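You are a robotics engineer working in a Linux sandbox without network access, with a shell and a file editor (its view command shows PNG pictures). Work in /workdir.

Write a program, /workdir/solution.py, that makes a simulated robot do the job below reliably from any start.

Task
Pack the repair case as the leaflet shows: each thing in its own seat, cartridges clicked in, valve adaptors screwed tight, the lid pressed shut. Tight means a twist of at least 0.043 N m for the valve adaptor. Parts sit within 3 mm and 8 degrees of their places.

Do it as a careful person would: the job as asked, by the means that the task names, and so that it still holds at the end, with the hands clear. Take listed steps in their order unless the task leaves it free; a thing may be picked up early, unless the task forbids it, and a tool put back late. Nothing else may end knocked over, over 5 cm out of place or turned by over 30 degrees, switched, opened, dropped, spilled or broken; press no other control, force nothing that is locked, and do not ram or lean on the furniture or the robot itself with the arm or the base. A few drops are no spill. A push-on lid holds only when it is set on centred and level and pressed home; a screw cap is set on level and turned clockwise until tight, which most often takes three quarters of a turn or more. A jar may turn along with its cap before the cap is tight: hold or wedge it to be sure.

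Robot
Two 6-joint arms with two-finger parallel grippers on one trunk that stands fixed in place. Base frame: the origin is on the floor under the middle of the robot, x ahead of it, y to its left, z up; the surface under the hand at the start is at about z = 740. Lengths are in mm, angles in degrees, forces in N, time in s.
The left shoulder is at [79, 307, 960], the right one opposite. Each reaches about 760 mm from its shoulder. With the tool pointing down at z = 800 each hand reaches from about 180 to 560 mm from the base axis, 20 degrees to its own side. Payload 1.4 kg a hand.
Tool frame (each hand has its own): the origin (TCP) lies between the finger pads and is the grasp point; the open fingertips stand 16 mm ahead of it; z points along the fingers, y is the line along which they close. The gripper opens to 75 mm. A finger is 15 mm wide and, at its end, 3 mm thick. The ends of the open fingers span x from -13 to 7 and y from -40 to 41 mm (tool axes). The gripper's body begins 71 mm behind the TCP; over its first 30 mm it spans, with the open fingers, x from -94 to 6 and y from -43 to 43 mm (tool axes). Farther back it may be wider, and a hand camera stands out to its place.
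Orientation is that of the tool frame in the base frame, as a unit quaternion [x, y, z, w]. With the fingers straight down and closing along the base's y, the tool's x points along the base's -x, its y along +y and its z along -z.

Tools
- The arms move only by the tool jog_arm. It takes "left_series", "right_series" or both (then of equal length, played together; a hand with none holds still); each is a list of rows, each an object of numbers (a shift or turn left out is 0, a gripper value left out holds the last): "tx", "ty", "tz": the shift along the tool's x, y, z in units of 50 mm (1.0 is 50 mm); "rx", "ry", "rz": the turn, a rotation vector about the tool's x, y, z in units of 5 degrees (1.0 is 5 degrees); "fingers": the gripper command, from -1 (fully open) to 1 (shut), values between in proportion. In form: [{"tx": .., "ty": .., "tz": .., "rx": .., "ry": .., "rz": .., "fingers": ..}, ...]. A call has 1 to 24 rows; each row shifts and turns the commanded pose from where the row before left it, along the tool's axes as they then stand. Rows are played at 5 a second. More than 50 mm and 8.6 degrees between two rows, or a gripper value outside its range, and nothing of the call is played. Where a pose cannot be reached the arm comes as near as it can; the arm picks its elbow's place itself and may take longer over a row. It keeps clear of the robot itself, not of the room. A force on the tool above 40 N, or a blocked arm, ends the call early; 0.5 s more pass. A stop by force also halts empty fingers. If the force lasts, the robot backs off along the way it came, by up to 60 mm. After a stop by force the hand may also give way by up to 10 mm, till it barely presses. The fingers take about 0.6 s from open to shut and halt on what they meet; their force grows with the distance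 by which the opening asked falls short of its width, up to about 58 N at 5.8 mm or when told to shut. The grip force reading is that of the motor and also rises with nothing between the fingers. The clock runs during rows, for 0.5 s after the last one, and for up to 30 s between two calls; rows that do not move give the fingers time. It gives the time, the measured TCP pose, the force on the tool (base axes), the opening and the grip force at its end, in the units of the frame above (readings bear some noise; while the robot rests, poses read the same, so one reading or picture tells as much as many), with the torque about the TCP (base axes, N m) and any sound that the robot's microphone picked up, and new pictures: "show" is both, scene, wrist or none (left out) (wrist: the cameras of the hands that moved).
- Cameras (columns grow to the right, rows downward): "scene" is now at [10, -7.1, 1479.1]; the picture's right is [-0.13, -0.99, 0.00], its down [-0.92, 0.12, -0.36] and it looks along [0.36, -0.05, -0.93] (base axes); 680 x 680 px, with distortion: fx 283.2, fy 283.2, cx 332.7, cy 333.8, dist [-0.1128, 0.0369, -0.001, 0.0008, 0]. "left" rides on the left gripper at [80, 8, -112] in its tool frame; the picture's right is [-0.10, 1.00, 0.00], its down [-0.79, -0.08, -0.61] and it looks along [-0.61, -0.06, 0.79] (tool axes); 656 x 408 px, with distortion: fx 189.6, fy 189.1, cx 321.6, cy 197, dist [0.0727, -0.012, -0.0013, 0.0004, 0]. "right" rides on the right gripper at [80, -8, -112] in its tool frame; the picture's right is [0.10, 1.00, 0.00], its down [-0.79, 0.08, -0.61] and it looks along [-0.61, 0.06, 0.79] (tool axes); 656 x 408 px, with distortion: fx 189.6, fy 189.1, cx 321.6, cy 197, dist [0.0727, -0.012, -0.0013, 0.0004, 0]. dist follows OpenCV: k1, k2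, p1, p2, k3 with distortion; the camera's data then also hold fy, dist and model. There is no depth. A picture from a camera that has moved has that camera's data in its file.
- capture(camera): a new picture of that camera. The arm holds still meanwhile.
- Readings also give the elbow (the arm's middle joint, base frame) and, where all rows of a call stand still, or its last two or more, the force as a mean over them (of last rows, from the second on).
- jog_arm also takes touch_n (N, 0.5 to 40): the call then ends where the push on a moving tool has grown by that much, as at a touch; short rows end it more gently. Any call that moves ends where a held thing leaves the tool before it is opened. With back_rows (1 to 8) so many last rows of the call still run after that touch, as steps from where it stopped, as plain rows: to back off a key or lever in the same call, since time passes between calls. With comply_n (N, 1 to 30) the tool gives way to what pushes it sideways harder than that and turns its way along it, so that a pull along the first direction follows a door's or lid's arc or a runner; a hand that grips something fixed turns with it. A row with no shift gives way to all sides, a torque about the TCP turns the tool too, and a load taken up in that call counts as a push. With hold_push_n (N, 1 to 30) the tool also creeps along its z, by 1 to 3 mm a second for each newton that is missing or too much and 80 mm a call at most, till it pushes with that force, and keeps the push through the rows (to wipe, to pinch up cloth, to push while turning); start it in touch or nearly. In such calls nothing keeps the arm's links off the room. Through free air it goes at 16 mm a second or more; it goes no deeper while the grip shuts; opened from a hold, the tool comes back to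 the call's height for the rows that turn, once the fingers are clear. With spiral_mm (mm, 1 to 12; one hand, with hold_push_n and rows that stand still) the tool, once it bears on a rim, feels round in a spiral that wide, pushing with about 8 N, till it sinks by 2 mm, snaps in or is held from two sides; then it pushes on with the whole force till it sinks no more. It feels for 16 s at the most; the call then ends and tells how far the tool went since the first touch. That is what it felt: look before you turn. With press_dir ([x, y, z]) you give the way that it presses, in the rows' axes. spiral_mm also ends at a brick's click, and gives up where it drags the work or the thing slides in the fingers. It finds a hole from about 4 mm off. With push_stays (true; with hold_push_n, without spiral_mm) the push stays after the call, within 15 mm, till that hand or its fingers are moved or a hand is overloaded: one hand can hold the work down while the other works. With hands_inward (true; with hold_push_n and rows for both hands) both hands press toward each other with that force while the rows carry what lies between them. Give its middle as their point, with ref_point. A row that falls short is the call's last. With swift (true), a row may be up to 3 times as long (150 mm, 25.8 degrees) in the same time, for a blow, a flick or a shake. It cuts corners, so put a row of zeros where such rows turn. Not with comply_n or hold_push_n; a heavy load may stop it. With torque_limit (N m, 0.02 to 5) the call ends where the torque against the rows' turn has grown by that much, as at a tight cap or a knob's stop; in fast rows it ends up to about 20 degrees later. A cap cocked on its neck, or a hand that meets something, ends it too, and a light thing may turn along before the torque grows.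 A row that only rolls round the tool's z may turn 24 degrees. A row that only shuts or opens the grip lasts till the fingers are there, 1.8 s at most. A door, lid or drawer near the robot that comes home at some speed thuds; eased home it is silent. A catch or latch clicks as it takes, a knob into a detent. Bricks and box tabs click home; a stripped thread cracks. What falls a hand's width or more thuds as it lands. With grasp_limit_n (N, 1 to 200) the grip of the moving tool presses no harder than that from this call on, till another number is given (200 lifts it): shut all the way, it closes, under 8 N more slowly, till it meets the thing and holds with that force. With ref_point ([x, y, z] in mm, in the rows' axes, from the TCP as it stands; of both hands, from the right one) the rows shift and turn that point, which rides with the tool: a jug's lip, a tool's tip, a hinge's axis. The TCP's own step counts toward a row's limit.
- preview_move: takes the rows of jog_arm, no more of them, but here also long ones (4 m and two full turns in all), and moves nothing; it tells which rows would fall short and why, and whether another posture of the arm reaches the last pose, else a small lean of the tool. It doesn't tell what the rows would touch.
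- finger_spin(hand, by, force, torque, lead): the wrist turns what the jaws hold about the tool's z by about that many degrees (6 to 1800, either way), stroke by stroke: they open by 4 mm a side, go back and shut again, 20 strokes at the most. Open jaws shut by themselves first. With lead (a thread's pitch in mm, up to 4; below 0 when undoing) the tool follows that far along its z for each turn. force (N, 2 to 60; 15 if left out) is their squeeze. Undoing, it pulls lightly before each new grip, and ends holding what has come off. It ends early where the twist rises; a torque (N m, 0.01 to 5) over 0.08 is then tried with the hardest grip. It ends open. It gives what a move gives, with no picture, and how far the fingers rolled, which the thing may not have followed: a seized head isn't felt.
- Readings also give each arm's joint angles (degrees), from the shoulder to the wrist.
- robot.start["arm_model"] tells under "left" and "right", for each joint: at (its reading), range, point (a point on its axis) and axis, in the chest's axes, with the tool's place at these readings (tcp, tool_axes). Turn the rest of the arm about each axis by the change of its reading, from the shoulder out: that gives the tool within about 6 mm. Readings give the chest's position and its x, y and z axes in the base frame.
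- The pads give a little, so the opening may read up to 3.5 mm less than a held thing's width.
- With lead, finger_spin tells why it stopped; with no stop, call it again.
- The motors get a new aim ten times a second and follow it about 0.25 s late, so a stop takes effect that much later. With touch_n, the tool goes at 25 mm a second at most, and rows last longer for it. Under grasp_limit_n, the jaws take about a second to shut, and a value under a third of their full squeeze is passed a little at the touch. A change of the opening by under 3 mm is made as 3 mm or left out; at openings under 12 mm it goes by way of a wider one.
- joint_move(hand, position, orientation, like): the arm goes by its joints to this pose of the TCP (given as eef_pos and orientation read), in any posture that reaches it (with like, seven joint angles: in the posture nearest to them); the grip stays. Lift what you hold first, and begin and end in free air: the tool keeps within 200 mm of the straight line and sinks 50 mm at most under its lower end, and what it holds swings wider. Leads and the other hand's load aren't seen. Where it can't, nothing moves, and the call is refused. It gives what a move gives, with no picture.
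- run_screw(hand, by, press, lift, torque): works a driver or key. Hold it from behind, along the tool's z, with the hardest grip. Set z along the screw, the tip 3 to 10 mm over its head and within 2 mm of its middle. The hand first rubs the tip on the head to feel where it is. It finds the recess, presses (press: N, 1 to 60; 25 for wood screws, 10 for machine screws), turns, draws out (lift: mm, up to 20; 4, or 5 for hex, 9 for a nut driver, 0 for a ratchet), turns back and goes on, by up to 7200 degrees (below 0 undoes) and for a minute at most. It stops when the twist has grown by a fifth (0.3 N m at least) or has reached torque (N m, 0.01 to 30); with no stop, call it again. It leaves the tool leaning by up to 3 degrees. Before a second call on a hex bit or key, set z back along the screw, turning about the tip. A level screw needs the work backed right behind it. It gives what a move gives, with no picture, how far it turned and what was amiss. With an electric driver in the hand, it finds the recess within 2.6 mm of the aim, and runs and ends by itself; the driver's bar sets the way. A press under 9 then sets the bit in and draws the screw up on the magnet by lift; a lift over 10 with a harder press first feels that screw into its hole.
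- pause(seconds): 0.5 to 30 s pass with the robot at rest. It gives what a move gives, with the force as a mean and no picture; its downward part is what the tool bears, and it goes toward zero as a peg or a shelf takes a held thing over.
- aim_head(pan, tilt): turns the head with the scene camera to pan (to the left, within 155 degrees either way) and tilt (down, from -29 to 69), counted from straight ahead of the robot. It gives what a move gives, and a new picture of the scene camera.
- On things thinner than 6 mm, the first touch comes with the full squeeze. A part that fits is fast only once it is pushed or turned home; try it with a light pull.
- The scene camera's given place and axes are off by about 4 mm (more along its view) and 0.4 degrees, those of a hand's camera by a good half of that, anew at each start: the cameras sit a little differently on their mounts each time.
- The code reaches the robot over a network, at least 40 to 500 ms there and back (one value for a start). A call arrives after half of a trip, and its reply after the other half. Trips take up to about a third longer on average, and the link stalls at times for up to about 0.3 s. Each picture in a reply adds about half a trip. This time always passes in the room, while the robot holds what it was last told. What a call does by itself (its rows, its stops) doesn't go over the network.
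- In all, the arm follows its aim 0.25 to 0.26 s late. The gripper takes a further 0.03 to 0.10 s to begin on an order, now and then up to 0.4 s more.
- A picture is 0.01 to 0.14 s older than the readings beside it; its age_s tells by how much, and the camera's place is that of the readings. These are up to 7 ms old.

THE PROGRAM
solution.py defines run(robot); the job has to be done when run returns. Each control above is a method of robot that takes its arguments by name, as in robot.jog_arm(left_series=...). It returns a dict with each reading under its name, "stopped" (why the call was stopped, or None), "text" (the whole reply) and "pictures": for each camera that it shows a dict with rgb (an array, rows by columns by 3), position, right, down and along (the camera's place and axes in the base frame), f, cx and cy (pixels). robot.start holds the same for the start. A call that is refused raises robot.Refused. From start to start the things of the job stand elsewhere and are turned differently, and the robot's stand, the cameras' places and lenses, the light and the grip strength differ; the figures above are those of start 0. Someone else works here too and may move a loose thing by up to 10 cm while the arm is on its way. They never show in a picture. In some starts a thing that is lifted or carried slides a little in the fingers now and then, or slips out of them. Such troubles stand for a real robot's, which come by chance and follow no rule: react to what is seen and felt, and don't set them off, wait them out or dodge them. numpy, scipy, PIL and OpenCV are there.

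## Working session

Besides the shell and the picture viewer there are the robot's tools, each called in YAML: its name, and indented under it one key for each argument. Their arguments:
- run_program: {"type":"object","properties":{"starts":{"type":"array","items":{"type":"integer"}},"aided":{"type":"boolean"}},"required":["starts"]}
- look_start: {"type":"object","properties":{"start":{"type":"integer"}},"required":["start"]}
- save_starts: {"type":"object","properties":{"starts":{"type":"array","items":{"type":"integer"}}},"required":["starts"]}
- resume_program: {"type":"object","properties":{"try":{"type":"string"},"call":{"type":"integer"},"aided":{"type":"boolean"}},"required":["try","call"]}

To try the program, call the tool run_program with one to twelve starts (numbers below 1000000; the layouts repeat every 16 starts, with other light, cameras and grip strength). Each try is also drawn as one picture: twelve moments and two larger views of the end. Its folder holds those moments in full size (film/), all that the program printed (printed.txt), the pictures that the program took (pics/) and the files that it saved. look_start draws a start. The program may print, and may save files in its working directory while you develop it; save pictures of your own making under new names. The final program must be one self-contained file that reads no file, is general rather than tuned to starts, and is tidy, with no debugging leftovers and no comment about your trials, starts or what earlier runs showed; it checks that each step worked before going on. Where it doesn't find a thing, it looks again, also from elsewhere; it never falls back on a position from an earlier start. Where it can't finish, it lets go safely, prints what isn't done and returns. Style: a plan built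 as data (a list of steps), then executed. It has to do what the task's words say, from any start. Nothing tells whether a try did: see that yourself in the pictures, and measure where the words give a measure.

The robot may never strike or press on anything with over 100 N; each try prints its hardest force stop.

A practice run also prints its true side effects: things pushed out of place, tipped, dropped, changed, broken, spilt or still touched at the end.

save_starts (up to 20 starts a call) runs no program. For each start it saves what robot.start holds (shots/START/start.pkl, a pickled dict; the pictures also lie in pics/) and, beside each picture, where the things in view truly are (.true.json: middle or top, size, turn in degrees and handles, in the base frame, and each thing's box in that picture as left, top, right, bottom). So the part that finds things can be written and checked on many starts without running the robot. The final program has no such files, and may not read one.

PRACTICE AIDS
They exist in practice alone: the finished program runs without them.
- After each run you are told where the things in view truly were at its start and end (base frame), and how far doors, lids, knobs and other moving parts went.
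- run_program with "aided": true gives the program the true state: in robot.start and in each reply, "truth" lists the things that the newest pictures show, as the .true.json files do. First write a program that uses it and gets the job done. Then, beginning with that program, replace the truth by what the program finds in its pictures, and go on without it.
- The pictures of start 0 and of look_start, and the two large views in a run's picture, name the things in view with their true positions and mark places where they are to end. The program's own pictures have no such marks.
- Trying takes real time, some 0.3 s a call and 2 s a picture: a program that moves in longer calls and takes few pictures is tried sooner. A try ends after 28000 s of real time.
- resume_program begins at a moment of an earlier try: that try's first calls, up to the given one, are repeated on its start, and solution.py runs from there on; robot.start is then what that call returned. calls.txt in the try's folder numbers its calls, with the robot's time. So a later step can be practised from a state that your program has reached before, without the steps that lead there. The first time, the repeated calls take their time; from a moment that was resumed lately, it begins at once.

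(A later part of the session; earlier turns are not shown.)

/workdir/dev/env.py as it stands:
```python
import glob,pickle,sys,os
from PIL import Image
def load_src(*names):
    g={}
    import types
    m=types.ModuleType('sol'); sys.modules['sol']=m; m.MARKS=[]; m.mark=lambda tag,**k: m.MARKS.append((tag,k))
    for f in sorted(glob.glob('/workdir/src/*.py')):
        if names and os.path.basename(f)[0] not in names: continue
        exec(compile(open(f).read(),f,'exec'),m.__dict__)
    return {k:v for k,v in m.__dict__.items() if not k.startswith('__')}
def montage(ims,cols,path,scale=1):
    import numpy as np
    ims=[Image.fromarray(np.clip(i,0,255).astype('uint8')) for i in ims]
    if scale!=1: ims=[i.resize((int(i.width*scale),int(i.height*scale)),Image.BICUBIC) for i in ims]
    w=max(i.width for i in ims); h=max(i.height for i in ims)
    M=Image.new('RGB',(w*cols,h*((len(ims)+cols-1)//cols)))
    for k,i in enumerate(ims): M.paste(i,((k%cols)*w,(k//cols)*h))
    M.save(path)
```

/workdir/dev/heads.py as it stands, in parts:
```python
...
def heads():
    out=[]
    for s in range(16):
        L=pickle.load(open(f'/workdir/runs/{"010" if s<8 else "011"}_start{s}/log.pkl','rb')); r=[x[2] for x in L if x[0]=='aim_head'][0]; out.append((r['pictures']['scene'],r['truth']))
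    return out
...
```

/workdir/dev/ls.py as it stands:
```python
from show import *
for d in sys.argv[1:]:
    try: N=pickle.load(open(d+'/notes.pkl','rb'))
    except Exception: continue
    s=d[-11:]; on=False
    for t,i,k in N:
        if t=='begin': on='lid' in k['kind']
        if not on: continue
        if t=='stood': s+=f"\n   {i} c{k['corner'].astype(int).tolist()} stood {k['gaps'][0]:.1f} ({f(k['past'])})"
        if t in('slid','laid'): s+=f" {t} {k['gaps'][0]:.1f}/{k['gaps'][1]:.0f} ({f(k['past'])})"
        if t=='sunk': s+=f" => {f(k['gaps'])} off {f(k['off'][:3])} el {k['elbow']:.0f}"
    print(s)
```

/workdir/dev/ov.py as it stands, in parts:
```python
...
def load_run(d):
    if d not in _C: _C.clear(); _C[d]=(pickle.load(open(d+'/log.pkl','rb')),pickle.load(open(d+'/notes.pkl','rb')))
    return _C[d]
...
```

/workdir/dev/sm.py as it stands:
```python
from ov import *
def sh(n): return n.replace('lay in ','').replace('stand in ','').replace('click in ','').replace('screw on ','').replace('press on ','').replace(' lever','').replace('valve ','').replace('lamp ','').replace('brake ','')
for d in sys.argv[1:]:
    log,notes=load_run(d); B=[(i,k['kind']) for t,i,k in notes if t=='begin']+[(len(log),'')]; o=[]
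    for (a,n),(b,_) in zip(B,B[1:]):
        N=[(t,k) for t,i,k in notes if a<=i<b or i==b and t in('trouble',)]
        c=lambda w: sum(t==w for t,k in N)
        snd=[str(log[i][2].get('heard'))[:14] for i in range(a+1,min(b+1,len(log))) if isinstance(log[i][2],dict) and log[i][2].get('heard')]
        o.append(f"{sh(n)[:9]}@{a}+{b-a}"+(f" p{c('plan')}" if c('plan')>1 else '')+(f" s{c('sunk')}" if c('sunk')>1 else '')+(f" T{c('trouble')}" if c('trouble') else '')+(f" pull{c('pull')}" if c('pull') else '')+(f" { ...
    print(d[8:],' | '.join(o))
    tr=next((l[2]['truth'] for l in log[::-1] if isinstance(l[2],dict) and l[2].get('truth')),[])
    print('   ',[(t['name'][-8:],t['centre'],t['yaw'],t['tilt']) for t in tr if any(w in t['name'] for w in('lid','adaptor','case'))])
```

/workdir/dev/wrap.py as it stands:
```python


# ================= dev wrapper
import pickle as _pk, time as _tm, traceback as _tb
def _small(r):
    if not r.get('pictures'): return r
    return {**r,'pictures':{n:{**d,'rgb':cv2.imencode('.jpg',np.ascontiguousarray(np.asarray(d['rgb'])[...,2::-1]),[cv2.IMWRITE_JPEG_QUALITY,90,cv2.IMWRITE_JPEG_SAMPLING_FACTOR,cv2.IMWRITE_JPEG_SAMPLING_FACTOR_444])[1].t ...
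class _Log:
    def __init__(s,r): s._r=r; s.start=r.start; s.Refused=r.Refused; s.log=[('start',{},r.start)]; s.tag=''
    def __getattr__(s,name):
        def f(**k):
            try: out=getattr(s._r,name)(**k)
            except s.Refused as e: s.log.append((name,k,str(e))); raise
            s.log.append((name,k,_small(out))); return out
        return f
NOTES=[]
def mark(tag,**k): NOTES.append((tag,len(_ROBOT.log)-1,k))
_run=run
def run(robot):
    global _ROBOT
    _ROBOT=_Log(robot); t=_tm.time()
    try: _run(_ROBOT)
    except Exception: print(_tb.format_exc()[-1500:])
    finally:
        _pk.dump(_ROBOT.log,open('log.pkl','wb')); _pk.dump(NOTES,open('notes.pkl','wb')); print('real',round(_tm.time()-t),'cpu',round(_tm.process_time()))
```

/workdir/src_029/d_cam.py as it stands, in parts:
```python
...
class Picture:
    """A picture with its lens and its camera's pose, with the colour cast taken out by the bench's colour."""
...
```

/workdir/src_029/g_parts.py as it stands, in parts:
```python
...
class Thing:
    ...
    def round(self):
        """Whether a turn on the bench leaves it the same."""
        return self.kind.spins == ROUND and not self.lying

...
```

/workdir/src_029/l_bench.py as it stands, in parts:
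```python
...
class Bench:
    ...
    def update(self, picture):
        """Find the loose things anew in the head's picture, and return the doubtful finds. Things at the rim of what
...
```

```bash
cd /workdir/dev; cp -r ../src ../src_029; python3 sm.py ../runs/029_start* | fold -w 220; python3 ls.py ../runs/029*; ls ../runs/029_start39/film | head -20
```

```text
029_start27 look roun@0+52 | bring the@52+58 p3 | green@110+34 | yellow@144+36 | blue@180+56 p2 | cartridge@236+28 ['snap'] | cartridge@264+29 ['snap'] | spoke key@293+29 | patch tin@322+26 | rim tape@348+32 | pad 1@380+
30 | pad 2@410+32 | adaptor 1@442+178 p3 | adaptor 2@620+171 p3 | cell 1@791+31 | cell 2@822+48 p2 | inflator @870+40 | chalk@910+52 p2 | glue pot@962+29 | lid@991+39 ['snap'] | stand cle@1030+4
    [('air case', [355.0, -92.0, 751.0], -116.0, 0), (' adaptor', [309.0, -204.0, 760.0], -74.0, 0), ('case lid', [355.0, -92.0, 777.0], -116.0, 0)]
029_start28 look roun@0+53 | bring the@53+14 | green@67+35 | yellow@102+29 | blue@131+50 p2 | cartridge@181+34 ['snap'] | cartridge@215+28 ['snap'] | spoke key@243+49 p2 | patch tin@292+55 p2 | rim tape@347+57 p2 | pad 1
@404+36 | pad 2@440+48 p2 | adaptor 1@488+158 p2 | adaptor 2@646+178 p3 T1 | cell 1@824+54 p2 | cell 2@878+50 p2 | inflator @928+24 | chalk@952+49 p2 | glue pot@1001+47 p2 | lid@1048+53 p2 ['snap'] | stand cle@1101+4
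    [('air case', [369.0, -88.0, 751.0], -90.0, 0)]
029_start29 look roun@0+52 | bring the@52+25 | green@77+42 | yellow@119+32 | blue@151+51 s2 | cartridge@202+31 ['snap'] | cartridge@233+30 ['snap'] | spoke key@263+42 | patch tin@305+28 | rim tape@333+33 | pad 1@366+35 |
 pad 2@401+44 p2 | adaptor 1@445+155 p2 | adaptor 2@600+161 p2 | cell 1@761+52 p2 | cell 2@813+51 p2 | inflator @864+29 | chalk@893+54 p2 | glue pot@947+26 | lid@973+36 ['snap'] | stand cle@1009+4
    [('air case', [360.0, -79.0, 751.0], -91.0, 0)]
029_start39 look roun@0+64 | bring the@64+0 | green@64+33 | yellow@97+30 p2 | blue@127+33 | cartridge@160+71 s3 ['snap'] | cartridge@231+52 p2 ['snap'] | spoke key@283+31 | patch tin@314+28 | rim tape@342+27 | pad 1@369+
29 | pad 2@398+29 | adaptor 1@427+178 p2 | adaptor 2@605+161 p2 | cell 1@766+31 | cell 2@797+30 | inflator @827+27 | chalk@854+143 p8 s3 T1 | glue pot@997+46 p2 | lid@1043+35 ['snap'] | stand cle@1078+4
    [('air case', [325.0, 81.0, 751.0], -89.0, 0)]
029_start27
   1013 c[1, 1] stood -6.3 (-6.2 -3.8) slid -9.1/25 (.6 -3.0) laid -6.7/13 (1.3 -2.6) slid -6.8/21 (1.7 2.3) laid -5.8/-3 (1.1 1.8) => -6.2 -3.1 off 1.7 -.4 3.7 el 112
029_start28
   1086 c[-1, -1] stood -9.3 (-4.8 -1.4) slid -12.0/18 (2.9 1.1) laid -11.2/11 (2.7 -1.2) slid -11.0/20 (3.2 1.1) laid -10.0/-6 (1.4 .1) => -9.6 -4.1 off -1.4 -.2 1.6 el 94
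029_start29
   994 c[-1, -1] stood -9.5 (-5.1 -3.8) slid -12.6/24 (1.3 -1.6) laid -10.2/12 (1.1 -2.7) slid -10.2/20 (1.2 -.5) laid -8.4/-4 (.2 -.4) => -8.0 -3.3 off -1.0 .4 2.8 el 93
029_start39
   1065 c[-1, -1] stood -9.8 (-7.4 -4.5) slid -11.2/23 (2.3 -3.4) laid -8.7/9 (2.1 -2.8) slid -8.9/14 (2.1 2.9) laid -6.4/-4 (1.5 -.1) => -6.7 -3.7 off -.7 -.4 3.2 el 49
00_0s.png
01_70s.png
02_160s.png
03_260s.png
04_414s.png
05_642s.png
06_983s.png
07_1220s.png
08_1507s.png
09_1864s.png
10_2370s.png
11_2663s.png
```

View /workdir/runs/029_start39/film.png

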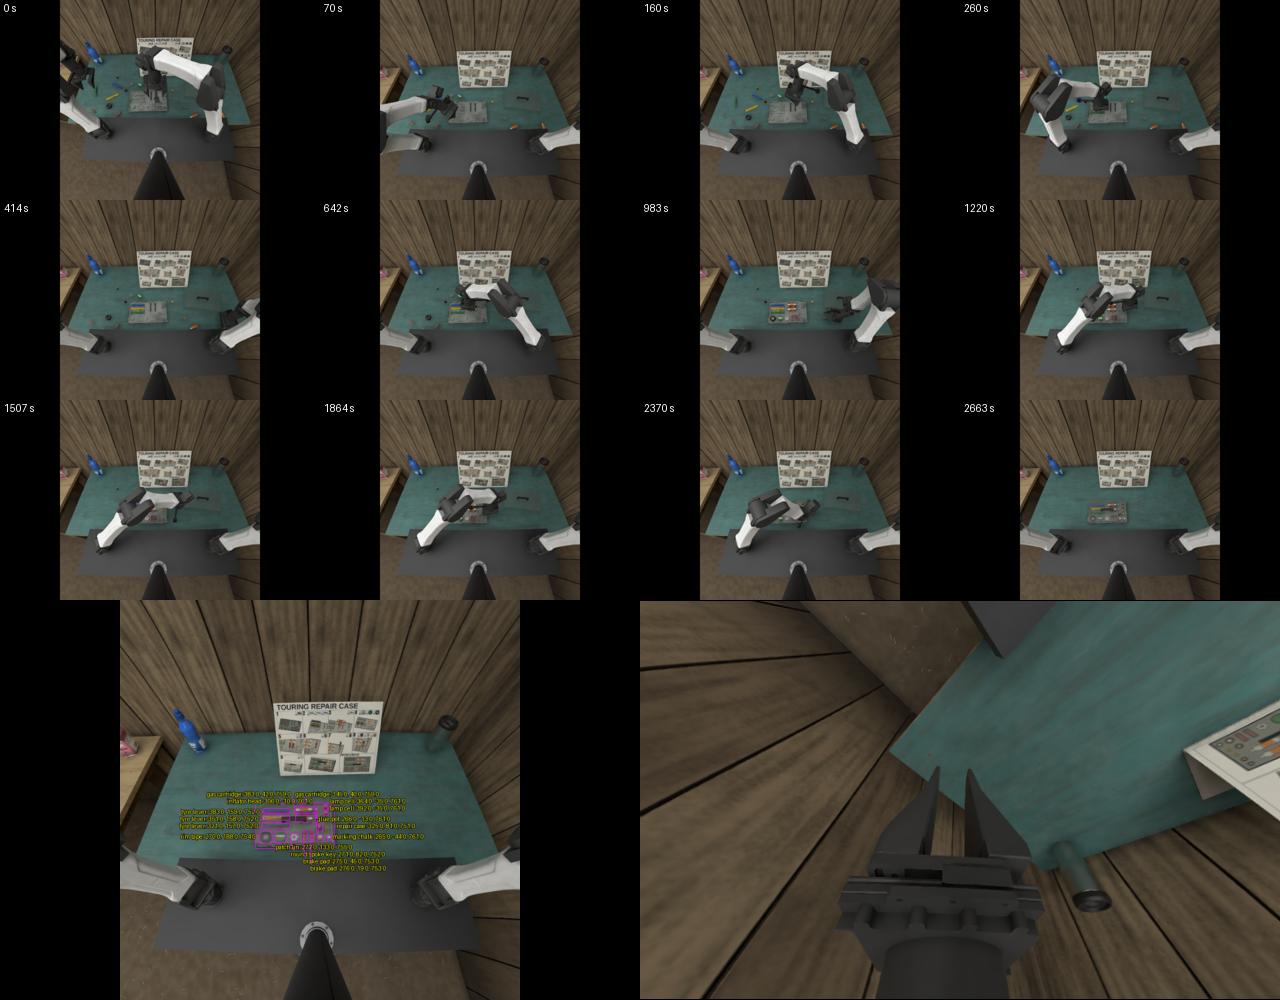

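```bash
cd /workdir/dev; python3 show.py ../runs/029_start39 chalk -q | fold -w 220 | cut -c1-220 | head -30; python3 show.py ../runs/029_start39 "cartridge 1" -q | fold -w 220;  python3 show.py ../runs/029_start29 blue -q | fold -w 220; python3 show.py ../runs/029_start28 "adaptor 2" | fold -w 220 | head -5; cat heads.py
```

```text
begin854 kind=stand in chalk | plan854 kind=chalk cost=55 side=right direct tilt=23 | again874 likeness=None | held885 -0.03/0.64@-6 | sunk885 elbow=117 lean=26 gaps=-3.1 -2.1 off=-7.5 -1.2 6.4 -2.0 4.3 -1.2 | again888 l
ikeness=-27 18.1 33 17.0 -17.8 | held898 -0.00/0.43@-5 | sunk898 elbow=118 lean=26 gaps=-11.5 -10.5 off=-9.9 -7.7 -2.0 -3.0 4.1 -.7 | again901 likeness=-16.6 -3.3 -6.6 -16.2 -4.0 | trouble901 why=the chalk has slipped in
 the fingers | follow910 score=.8 change=-2.1 4.1 -.0 -.0 -.0 .6 | plan910 kind=chalk cost=30 side=right tilt=15.0 | plan930 kind=chalk cost=20.0 side=right tilt=45 | plan933 kind=chalk cost=28 side=right tilt=.0 | plan9
35 kind=chalk cost=20.0 side=right tilt=45 | plan938 kind=chalk cost=29 side=right tilt=.0 | plan942 kind=chalk cost=20.0 side=left tilt=45 | plan966 kind=chalk cost=1.5 side=right direct tilt=.0 | again985 likeness=None
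 | sunk994 elbow=116 lean=2.5 gaps=-7.4 -7.1 off=-.8 -.2 1.7 .3 1.4 -.2 | packed997 score=.8 off=-.4 .1 -1.4 | 

begin160 kind=click in cartridge 1 | plan160 kind=cartridge cost=10.1 side=right direct tilt=.0 | again175 likeness=None | sunk186 elbow=56 lean=1.6 gaps=-13.7 -12.9 off=2.6 -1.6 .5 .0 -.9 .0 | again201 likeness=-25 36 7
4 23 -30 | sunk209 elbow=53 lean=2.5 gaps=-7.6 -6.1 off=3.3 -3.0 7.1 -.8 -1.7 -.1 | sunk221 elbow=55 lean=2.1 gaps=-7.2 -6.0 off=3.2 -2.2 7.3 -.4 -1.4 -.1 | 

begin151 kind=lay in blue lever | plan151 kind=blue lever cost=2.4 side=left direct tilt=.0 | again172 likeness=None | shoved182 depth=4.1 went=2.2 1.1 -.7 past=-1.2 1.4 corner=1.0 -1.0 | sunk184 elbow=58 lean=1.9 gaps=-
3.1 -.4 off=-2.4 -.4 2.3 .5 1.4 -.2 | shoved197 depth=3.7 went=4.3 1.2 .4 past=1.7 1.1 corner=1.0 -1.0 | sunk199 elbow=57 lean=.7 gaps=-4.4 -3.9 off=.5 -.2 -.0 .2 .2 .6 | packed202 score=.6 off=-.5 -.9 1.6 | 

begin646 kind=screw on valve adaptor 2 | plan646 kind=valve adaptor cost=19.0 side=right tilt=45 | thing651 0.71 [2.5 .8 1.1 -.0 -.0 10.2] | touch654 rise=-2.6 elbow=77 lean=46 | thing655 0.85 [1.6 5.8 -2.7 -.0 .0 1.3] |
 shut660 opening=.0 off=-2.5 -.7 tips=.1 | trouble661 why=the fingers missed the valve adaptor | follow666 score=.8 change=-1.7 -.7 -.0 -.0 -.0 .5 | plan666 kind=valve adaptor cost=20.0 side=right tilt=38 | thing669 0.80
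 [-2.3 -1.0 3.4 -.0 -.0 8.0] | touch672 rise=-2.3 elbow=68 lean=38 | thing673 0.75 [3.7 .2 -2.2 .0 -.0 -.0] | shut678 opening=13.7 off=-2.0 -2.2 tips=-.1 | plan686 kind=valve adaptor cost=1.3 side=right direct tilt=.0 | 
thing689 0.76 [.4 -4.7 -3.8 -.0 .0 .0] | touch692 rise=2.6 elbow=123 lean=.7 finely | thing693 0.61 [1.5 -2.3 -4.2 -.0 -.0 .0] | shut698 opening=13.7 off=-.8 .3 tips=2.7 | again701 likeness=None | load701 0.58 [.5 -.7 -.
from env import *
def heads():
    out=[]
    for s in range(16):
        L=pickle.load(open(f'/workdir/runs/{"010" if s<8 else "011"}_start{s}/log.pkl','rb')); r=[x[2] for x in L if x[0]=='aim_head'][0]; out.append((r['pictures']['scene'],r['truth']))
    return out
if __name__=='__main__':
    globals().update(load_src())
    ims=[]
    for d,T in heads():
        P=Picture(d); x,y=np.mgrid[1050:50:-4,900:-900:-4]; ims.append(sample(P.rgb,P.pixels(carry(inverse(P.camera),np.stack([x,y,0*x+740],-1)))))
    montage(ims,4,'../v/a.png')
    out=pickle.load(open('../runs/010_start7/out.pkl','rb')); seen={}
    for y,yaw,tilt,x,txt,q in out: seen.setdefault((y,yaw,tilt),[]).append((x,txt))
    for k,v in seen.items():
        bad=[(x,t) for x,t in v if 'every row' not in t]; good=[x for x,t in v if 'every row' in t]; print(k,round(min(good)) if good else None, max(bad)[1][:110].replace('\n',' ') if bad else '')
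```

```bash
cd /workdir/dev; cat > lf.py <<'E'
from heads import *
import numpy as np,cv2
globals().update(load_src())
out=[]
for s,(d,T) in enumerate(heads()):
    im=np.asarray(d['rgb'])[...,:3]; P=Picture(d)
    m=((P.rgb.min(2)>140)&(np.ptp(P.rgb,axis=2)<45)).astype('u1'); m[330:]=0; m[:,:120]=0; m[:,560:]=0
    m=cv2.morphologyEx(m,cv2.MORPH_CLOSE,np.ones((5,5),'u1'))
    n,l,st,_=cv2.connectedComponentsWithStats(m); x,y,w,h,_=st[1+st[1:,4].argmax()]
    c=im[y+h//2:y+h+2,x+w//3:x+w+2]; c=cv2.resize(c,(440,260),interpolation=cv2.INTER_CUBIC); c=np.ascontiguousarray(c); cv2.putText(c,str(s),(3,16),0,.6,(255,0,0),2); out.append(c)
montage(out,4,'/workdir/v/a.png')
E
python3 lf.py
```

```text
(no output)
```

View /workdir/v/a.png

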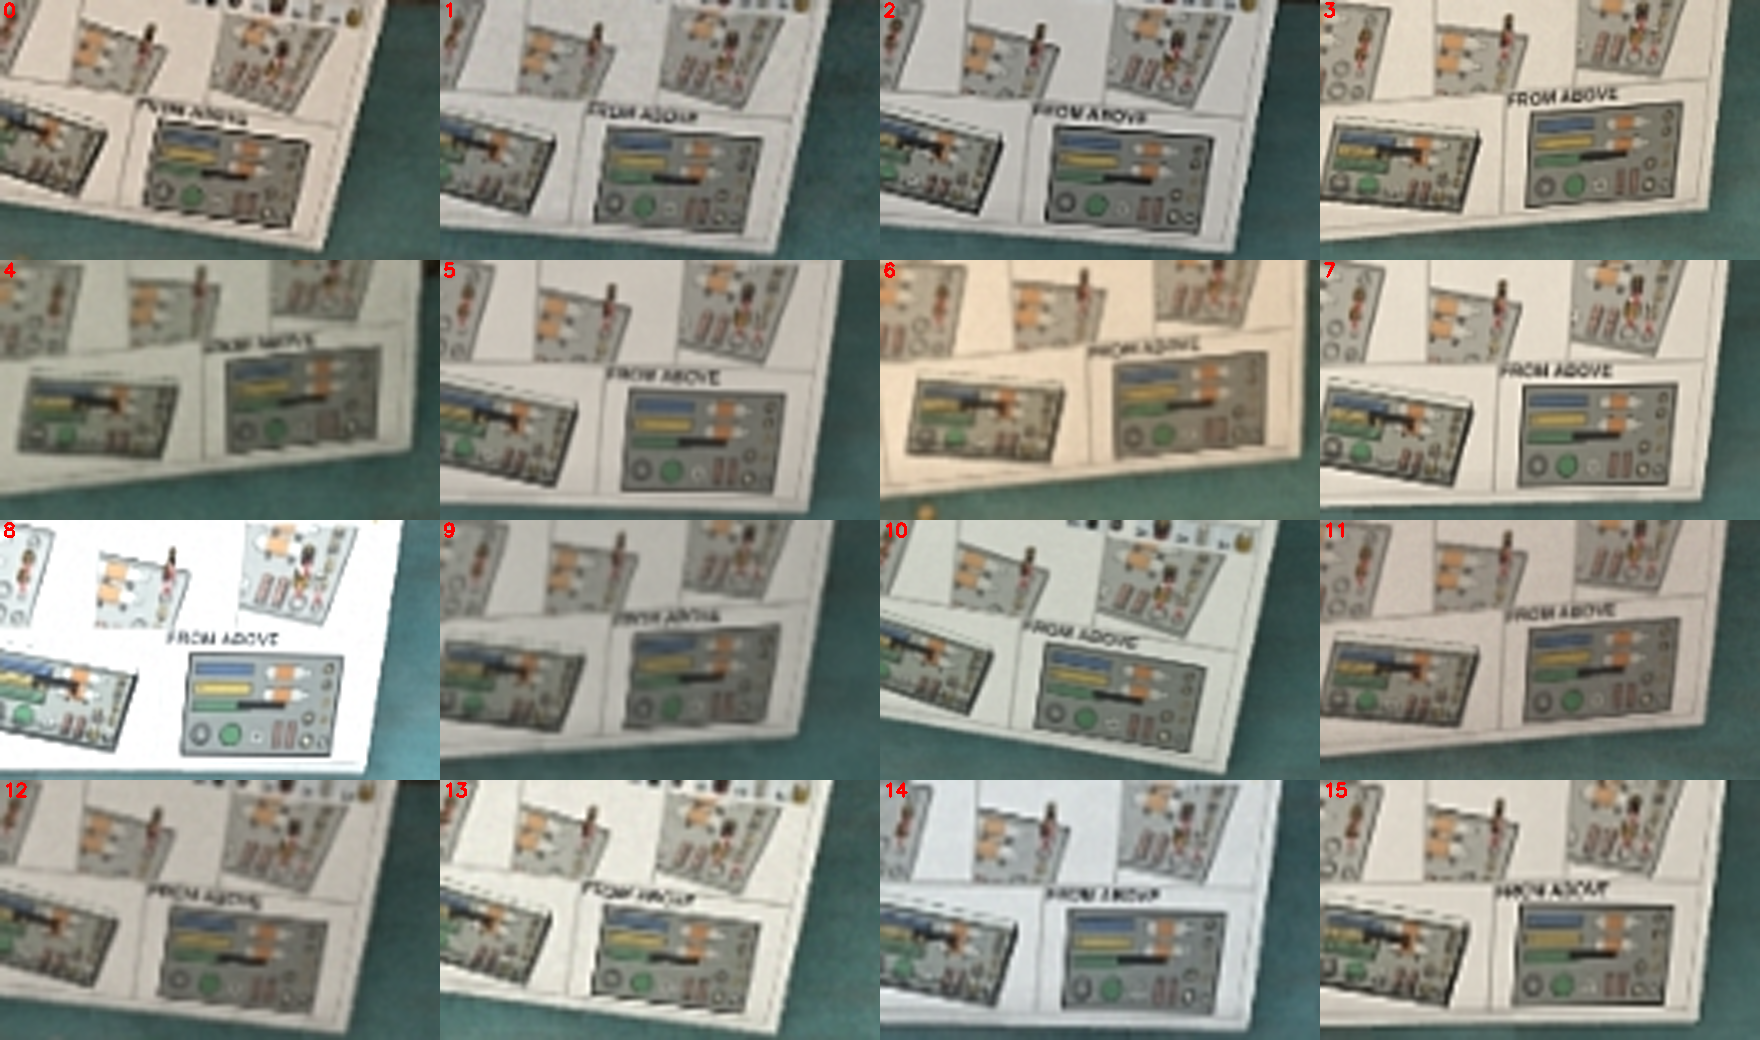

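```bash
cd /workdir/dev; python3 show.py ../runs/029_start39 chalk | fold -w 220 | head -24; cat > tr.py <<'E'
from ov import *
log,notes=load_run(sys.argv[1]); a,b=int(sys.argv[3]),int(sys.argv[4]); last={}
for i,(c,_,r) in enumerate(log):
    if a<=i<=b and isinstance(r,dict):
        T=[t for t in r.get('truth',[]) or [] if sys.argv[2] in str(t.get('name'))]
        s=' '.join(f"{[round(x) for x in t['centre']]}y{t['yaw']:.0f}t{t['tilt']}".replace(' ','') for t in T)
        if T and s!=last: print(f"{i}:{s}",end=' ')
        if T: last=s
print()
E
python3 tr.py ../runs/029_start39 chalk 854 997 | fold -w 220; python3 ov.py ../runs/029_start39 858 859 860 861 862 863 864 865 866 867 868 874 888 901 914 915 916 917 918 919 920
```

```text
begin854 kind=stand in chalk | plan854 kind=chalk cost=55 side=right direct tilt=23 | thing860 0.90 [.8 -3.5 1.3 .0 .0 .0] | touch863 rise=-1.0 elbow=93 lean=23 finely | thing864 0.53 [12.5 1.2 -7.1 .0 -.0 .0] | shut871 
opening=10.5 off=-.7 -1.9 tips=9.1 | again874 likeness=None | load874 0.47 [-.0 .1 .0 .0 .0 .0] | held876 0.64 | over876 gap=10.0 change=.0 2.7 .0 5.2 -4.9 .0 lean=.9 | held883 0.68 | over883 gap=13.4 change=.0 2.7 .0 .3
 -.3 .0 lean=1.0 | held885 -0.03/0.64@-6 | sunk885 elbow=117 lean=26 gaps=-3.1 -2.1 off=-7.5 -1.2 6.4 -2.0 4.3 -1.2 | again888 likeness=-27 18.1 33 17.0 -17.8 | load888 0.68 [2.5 .5 .3 .0 -.0 .0] | held890 0.70 | over890
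 gap=10.2 change=.0 2.6 .0 -.9 -4.9 .0 lean=.8 | held894 0.68 | over894 gap=13.1 change=.0 2.6 .0 .5 -.0 .0 lean=.8 | held898 -0.00/0.43@-5 | sunk898 elbow=118 lean=26 gaps=-11.5 -10.5 off=-9.9 -7.7 -2.0 -3.0 4.1 -.7 | a
gain901 likeness=-16.6 -3.3 -6.6 -16.2 -4.0 | load901 0.44 [-2.3 -.6 -.1 -.0 .0 .0] | trouble901 why=the chalk has slipped in the fingers | follow910 score=.8 change=-2.1 4.1 -.0 -.0 -.0 .6 | plan910 kind=chalk cost=30 s
ide=right tilt=15.0 | thing914 0.97 [-2.4 -2.6 -4.4 -.0 .0 -.1] | touch917 rise=-1.0 elbow=128 lean=14.6 | thing918 0.94 [1.8 -.7 -4.7 -.0 .0 -.1] | shut923 opening=10.8 off=-3.5 -.4 tips=-.0 | plan930 kind=chalk cost=20
.0 side=right tilt=45 | thing933 0.87 [-18.7 14.8 -1.3 .0 -.0 -180] | plan933 kind=chalk cost=28 side=right tilt=.0 | thing935 0.96 [23 -13.5 -3.5 -.0 .0 180] | plan935 kind=chalk cost=20.0 side=right tilt=45 | thing938 
0.86 [-20 11.7 -2.0 .0 -.0 -179] | plan938 kind=chalk cost=29 side=right tilt=.0 | thing942 0.90 [21 -11.4 -7.0 -.0 .0 179] | plan942 kind=chalk cost=20.0 side=left tilt=45 | thing948 0.90 [7.7 -1.2 -1.2 -12.9 7.7 .5] | 
touch951 rise=-1.4 elbow=116 lean=45 | thing952 0.26 [3.4 -3.3 -1.6 .0 -.0 -.3] | shut958 opening=10.8 off=-4.3 -.0 tips=.2 | plan966 kind=chalk cost=1.5 side=right direct tilt=.0 | thing971 0.93 [-2.5 -2.4 -3.7 -.0 -.0 
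.0] | touch974 rise=1.4 elbow=85 lean=.3 finely | thing975 0.91 [-.0 -1.5 -1.1 -.0 -.0 .0] | shut982 opening=10.8 off=-1.1 -1.1 tips=7.7 | again985 likeness=None | load985 0.59 [.3 -.5 .0 -.0 -.0 .0] | held987 0.82 | ove
r987 gap=11.9 change=.0 2.4 .0 3.1 -2.3 .0 lean=1.0 | held991 0.86 | over991 gap=13.0 change=.0 2.5 .0 -.6 .1 .0 lean=.9 | held994 0.60 | sunk994 elbow=116 lean=2.5 gaps=-7.4 -7.1 off=-.8 -.2 1.7 .3 1.4 -.2 | packed997 s
core=.8 off=-.4 .1 -1.4 | 
854:[175,9,755]y38t0 871:[176,6,755]y37t1 872:[178,9,761]y37t1 873:[193,8,781]y37t1 875:[271,-33,781]y-22t3 877:[262,-34,784]y-22t1 878:[265,-33,784]y-22t2 879:[264,-33,784]y-22t2 880:[265,-32,784]y-22t2 881:[264,-33,784
]y-22t2 882:[265,-32,784]y-22t2 884:[254,-33,770]y-27t16 885:[254,-33,770]y-28t16 886:[263,-35,775]y-27t19 887:[195,10,780]y31t20 888:[195,9,780]y31t20 889:[264,-35,781]y-27t22 891:[263,-32,784]y-28t21 892:[263,-31,784]y
-28t21 895:[263,-31,785]y-28t21 897:[245,-32,762]y-28t29 899:[257,-30,777]y-29t32 900:[196,10,780]y28t33 902:[258,-108,771]y-15t37 903:[246,-113,755]y-13t36 905:[239,-111,746]y63t90 923:[240,-111,746]y62t90 924:[244,-109
,751]y143t91 925:[244,-110,771]y83t90 926:[345,-93,762]y175t94 927:[335,-97,746]y134t91 929:[337,-96,746]y59t90 958:[336,-96,746]y59t90 959:[338,-99,755]y61t91 960:[338,-99,778]y61t91 961:[415,-75,833]y-111t34 962:[434,-
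81,772]y-128t9 963:[430,-74,755]y-128t6 964:[430,-74,756]y-128t6 965:[429,-75,755]y-129t0 982:[427,-76,755]y-128t0 983:[429,-76,759]y-128t0 984:[428,-77,778]y-128t0 986:[276,-38,783]y-111t3 988:[270,-40,784]y-112t2 989:[
272,-38,784]y-111t2 990:[271,-39,784]y-111t2 992:[272,-38,784]y-111t2 993:[266,-44,764]y-112t2 995:[265,-44,761]y-111t0 
```

View /workdir/v/ov.png

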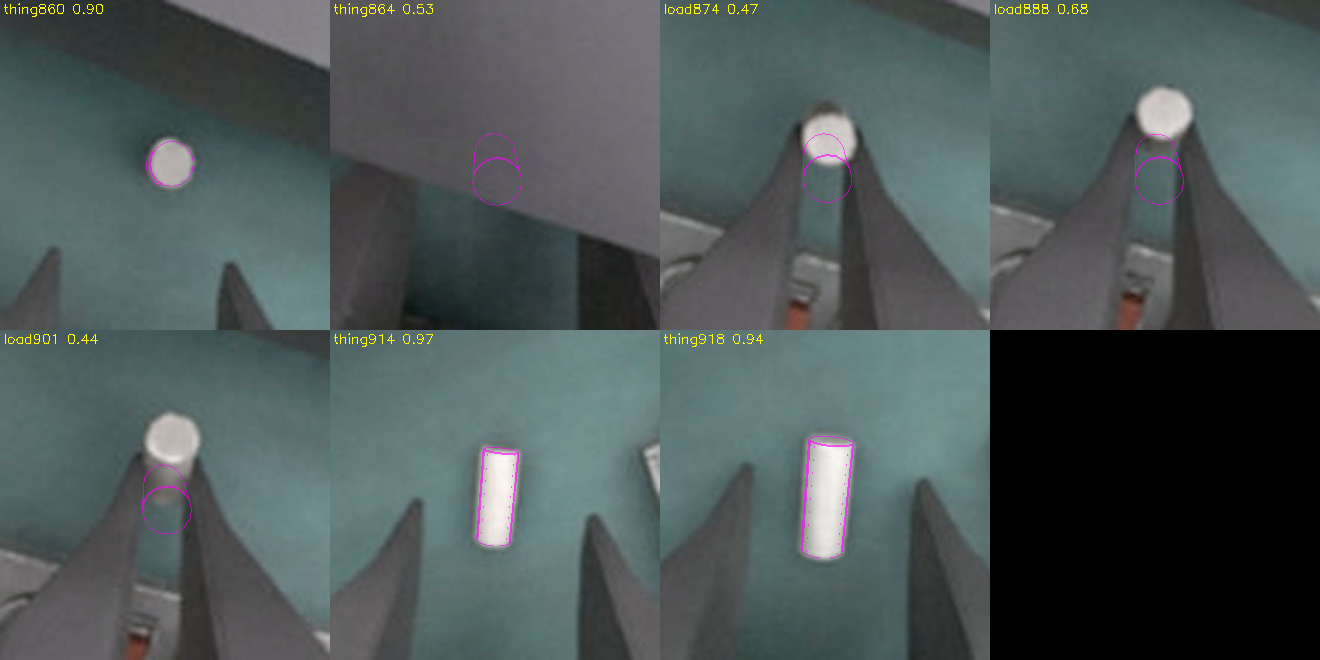

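```bash
cd /workdir; ls; wc -l src/*; cat build.sh
```

```text
build.sh
dev
pics
runs
shots
solution.py
src
src_019
src_024
src_028
src_029
start0
truths.txt
v
   101 src/a_head.py
    84 src/b_mesh.py
    67 src/c_kin.py
   151 src/d_cam.py
   143 src/e_match.py
    84 src/f_case.py
   165 src/g_parts.py
   208 src/g_search.py
   261 src/h_arm.py
    76 src/i_room.py
    57 src/j_calibrate.py
   140 src/k_grasp.py
   135 src/k_reach.py
   139 src/l_bench.py
   597 src/m_hands.py
   212 src/n_plan.py
  2620 total
#!/bin/bash
# usage: build.sh [dev files...]  (no args: final build)
cd /workdir
if [ $# -eq 0 ]; then cat src/*.py > solution.py; else cat src/*.py "$@" dev/wrap.py > solution.py; fi
python3 -c "import ast;ast.parse(open('/workdir/solution.py').read())" && wc -l solution.py
python3 dev/lint.py
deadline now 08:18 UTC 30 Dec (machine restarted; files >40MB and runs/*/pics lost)
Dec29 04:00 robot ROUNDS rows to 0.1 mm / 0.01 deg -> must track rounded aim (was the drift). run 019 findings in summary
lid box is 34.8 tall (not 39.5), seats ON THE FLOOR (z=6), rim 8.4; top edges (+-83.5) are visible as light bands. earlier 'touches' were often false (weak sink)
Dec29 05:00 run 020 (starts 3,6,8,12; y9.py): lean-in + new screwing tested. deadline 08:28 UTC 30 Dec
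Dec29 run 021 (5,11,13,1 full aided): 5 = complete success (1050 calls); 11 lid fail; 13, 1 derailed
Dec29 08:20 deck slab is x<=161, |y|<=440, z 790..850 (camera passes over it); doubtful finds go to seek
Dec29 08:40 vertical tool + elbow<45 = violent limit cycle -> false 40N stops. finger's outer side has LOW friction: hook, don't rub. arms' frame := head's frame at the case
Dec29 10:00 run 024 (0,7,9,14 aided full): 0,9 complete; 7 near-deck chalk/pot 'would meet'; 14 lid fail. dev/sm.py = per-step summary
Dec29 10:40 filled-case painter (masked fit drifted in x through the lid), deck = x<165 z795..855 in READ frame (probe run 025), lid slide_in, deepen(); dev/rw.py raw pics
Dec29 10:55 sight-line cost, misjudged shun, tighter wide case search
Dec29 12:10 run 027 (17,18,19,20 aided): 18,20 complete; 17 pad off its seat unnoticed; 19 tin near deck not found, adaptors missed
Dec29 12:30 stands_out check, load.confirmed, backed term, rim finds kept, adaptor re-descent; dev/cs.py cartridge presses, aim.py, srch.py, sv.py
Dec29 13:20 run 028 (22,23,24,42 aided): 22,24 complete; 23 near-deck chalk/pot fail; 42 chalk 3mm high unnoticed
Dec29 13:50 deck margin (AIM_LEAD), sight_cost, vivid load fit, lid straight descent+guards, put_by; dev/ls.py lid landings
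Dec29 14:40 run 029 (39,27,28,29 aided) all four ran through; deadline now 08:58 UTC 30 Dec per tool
```

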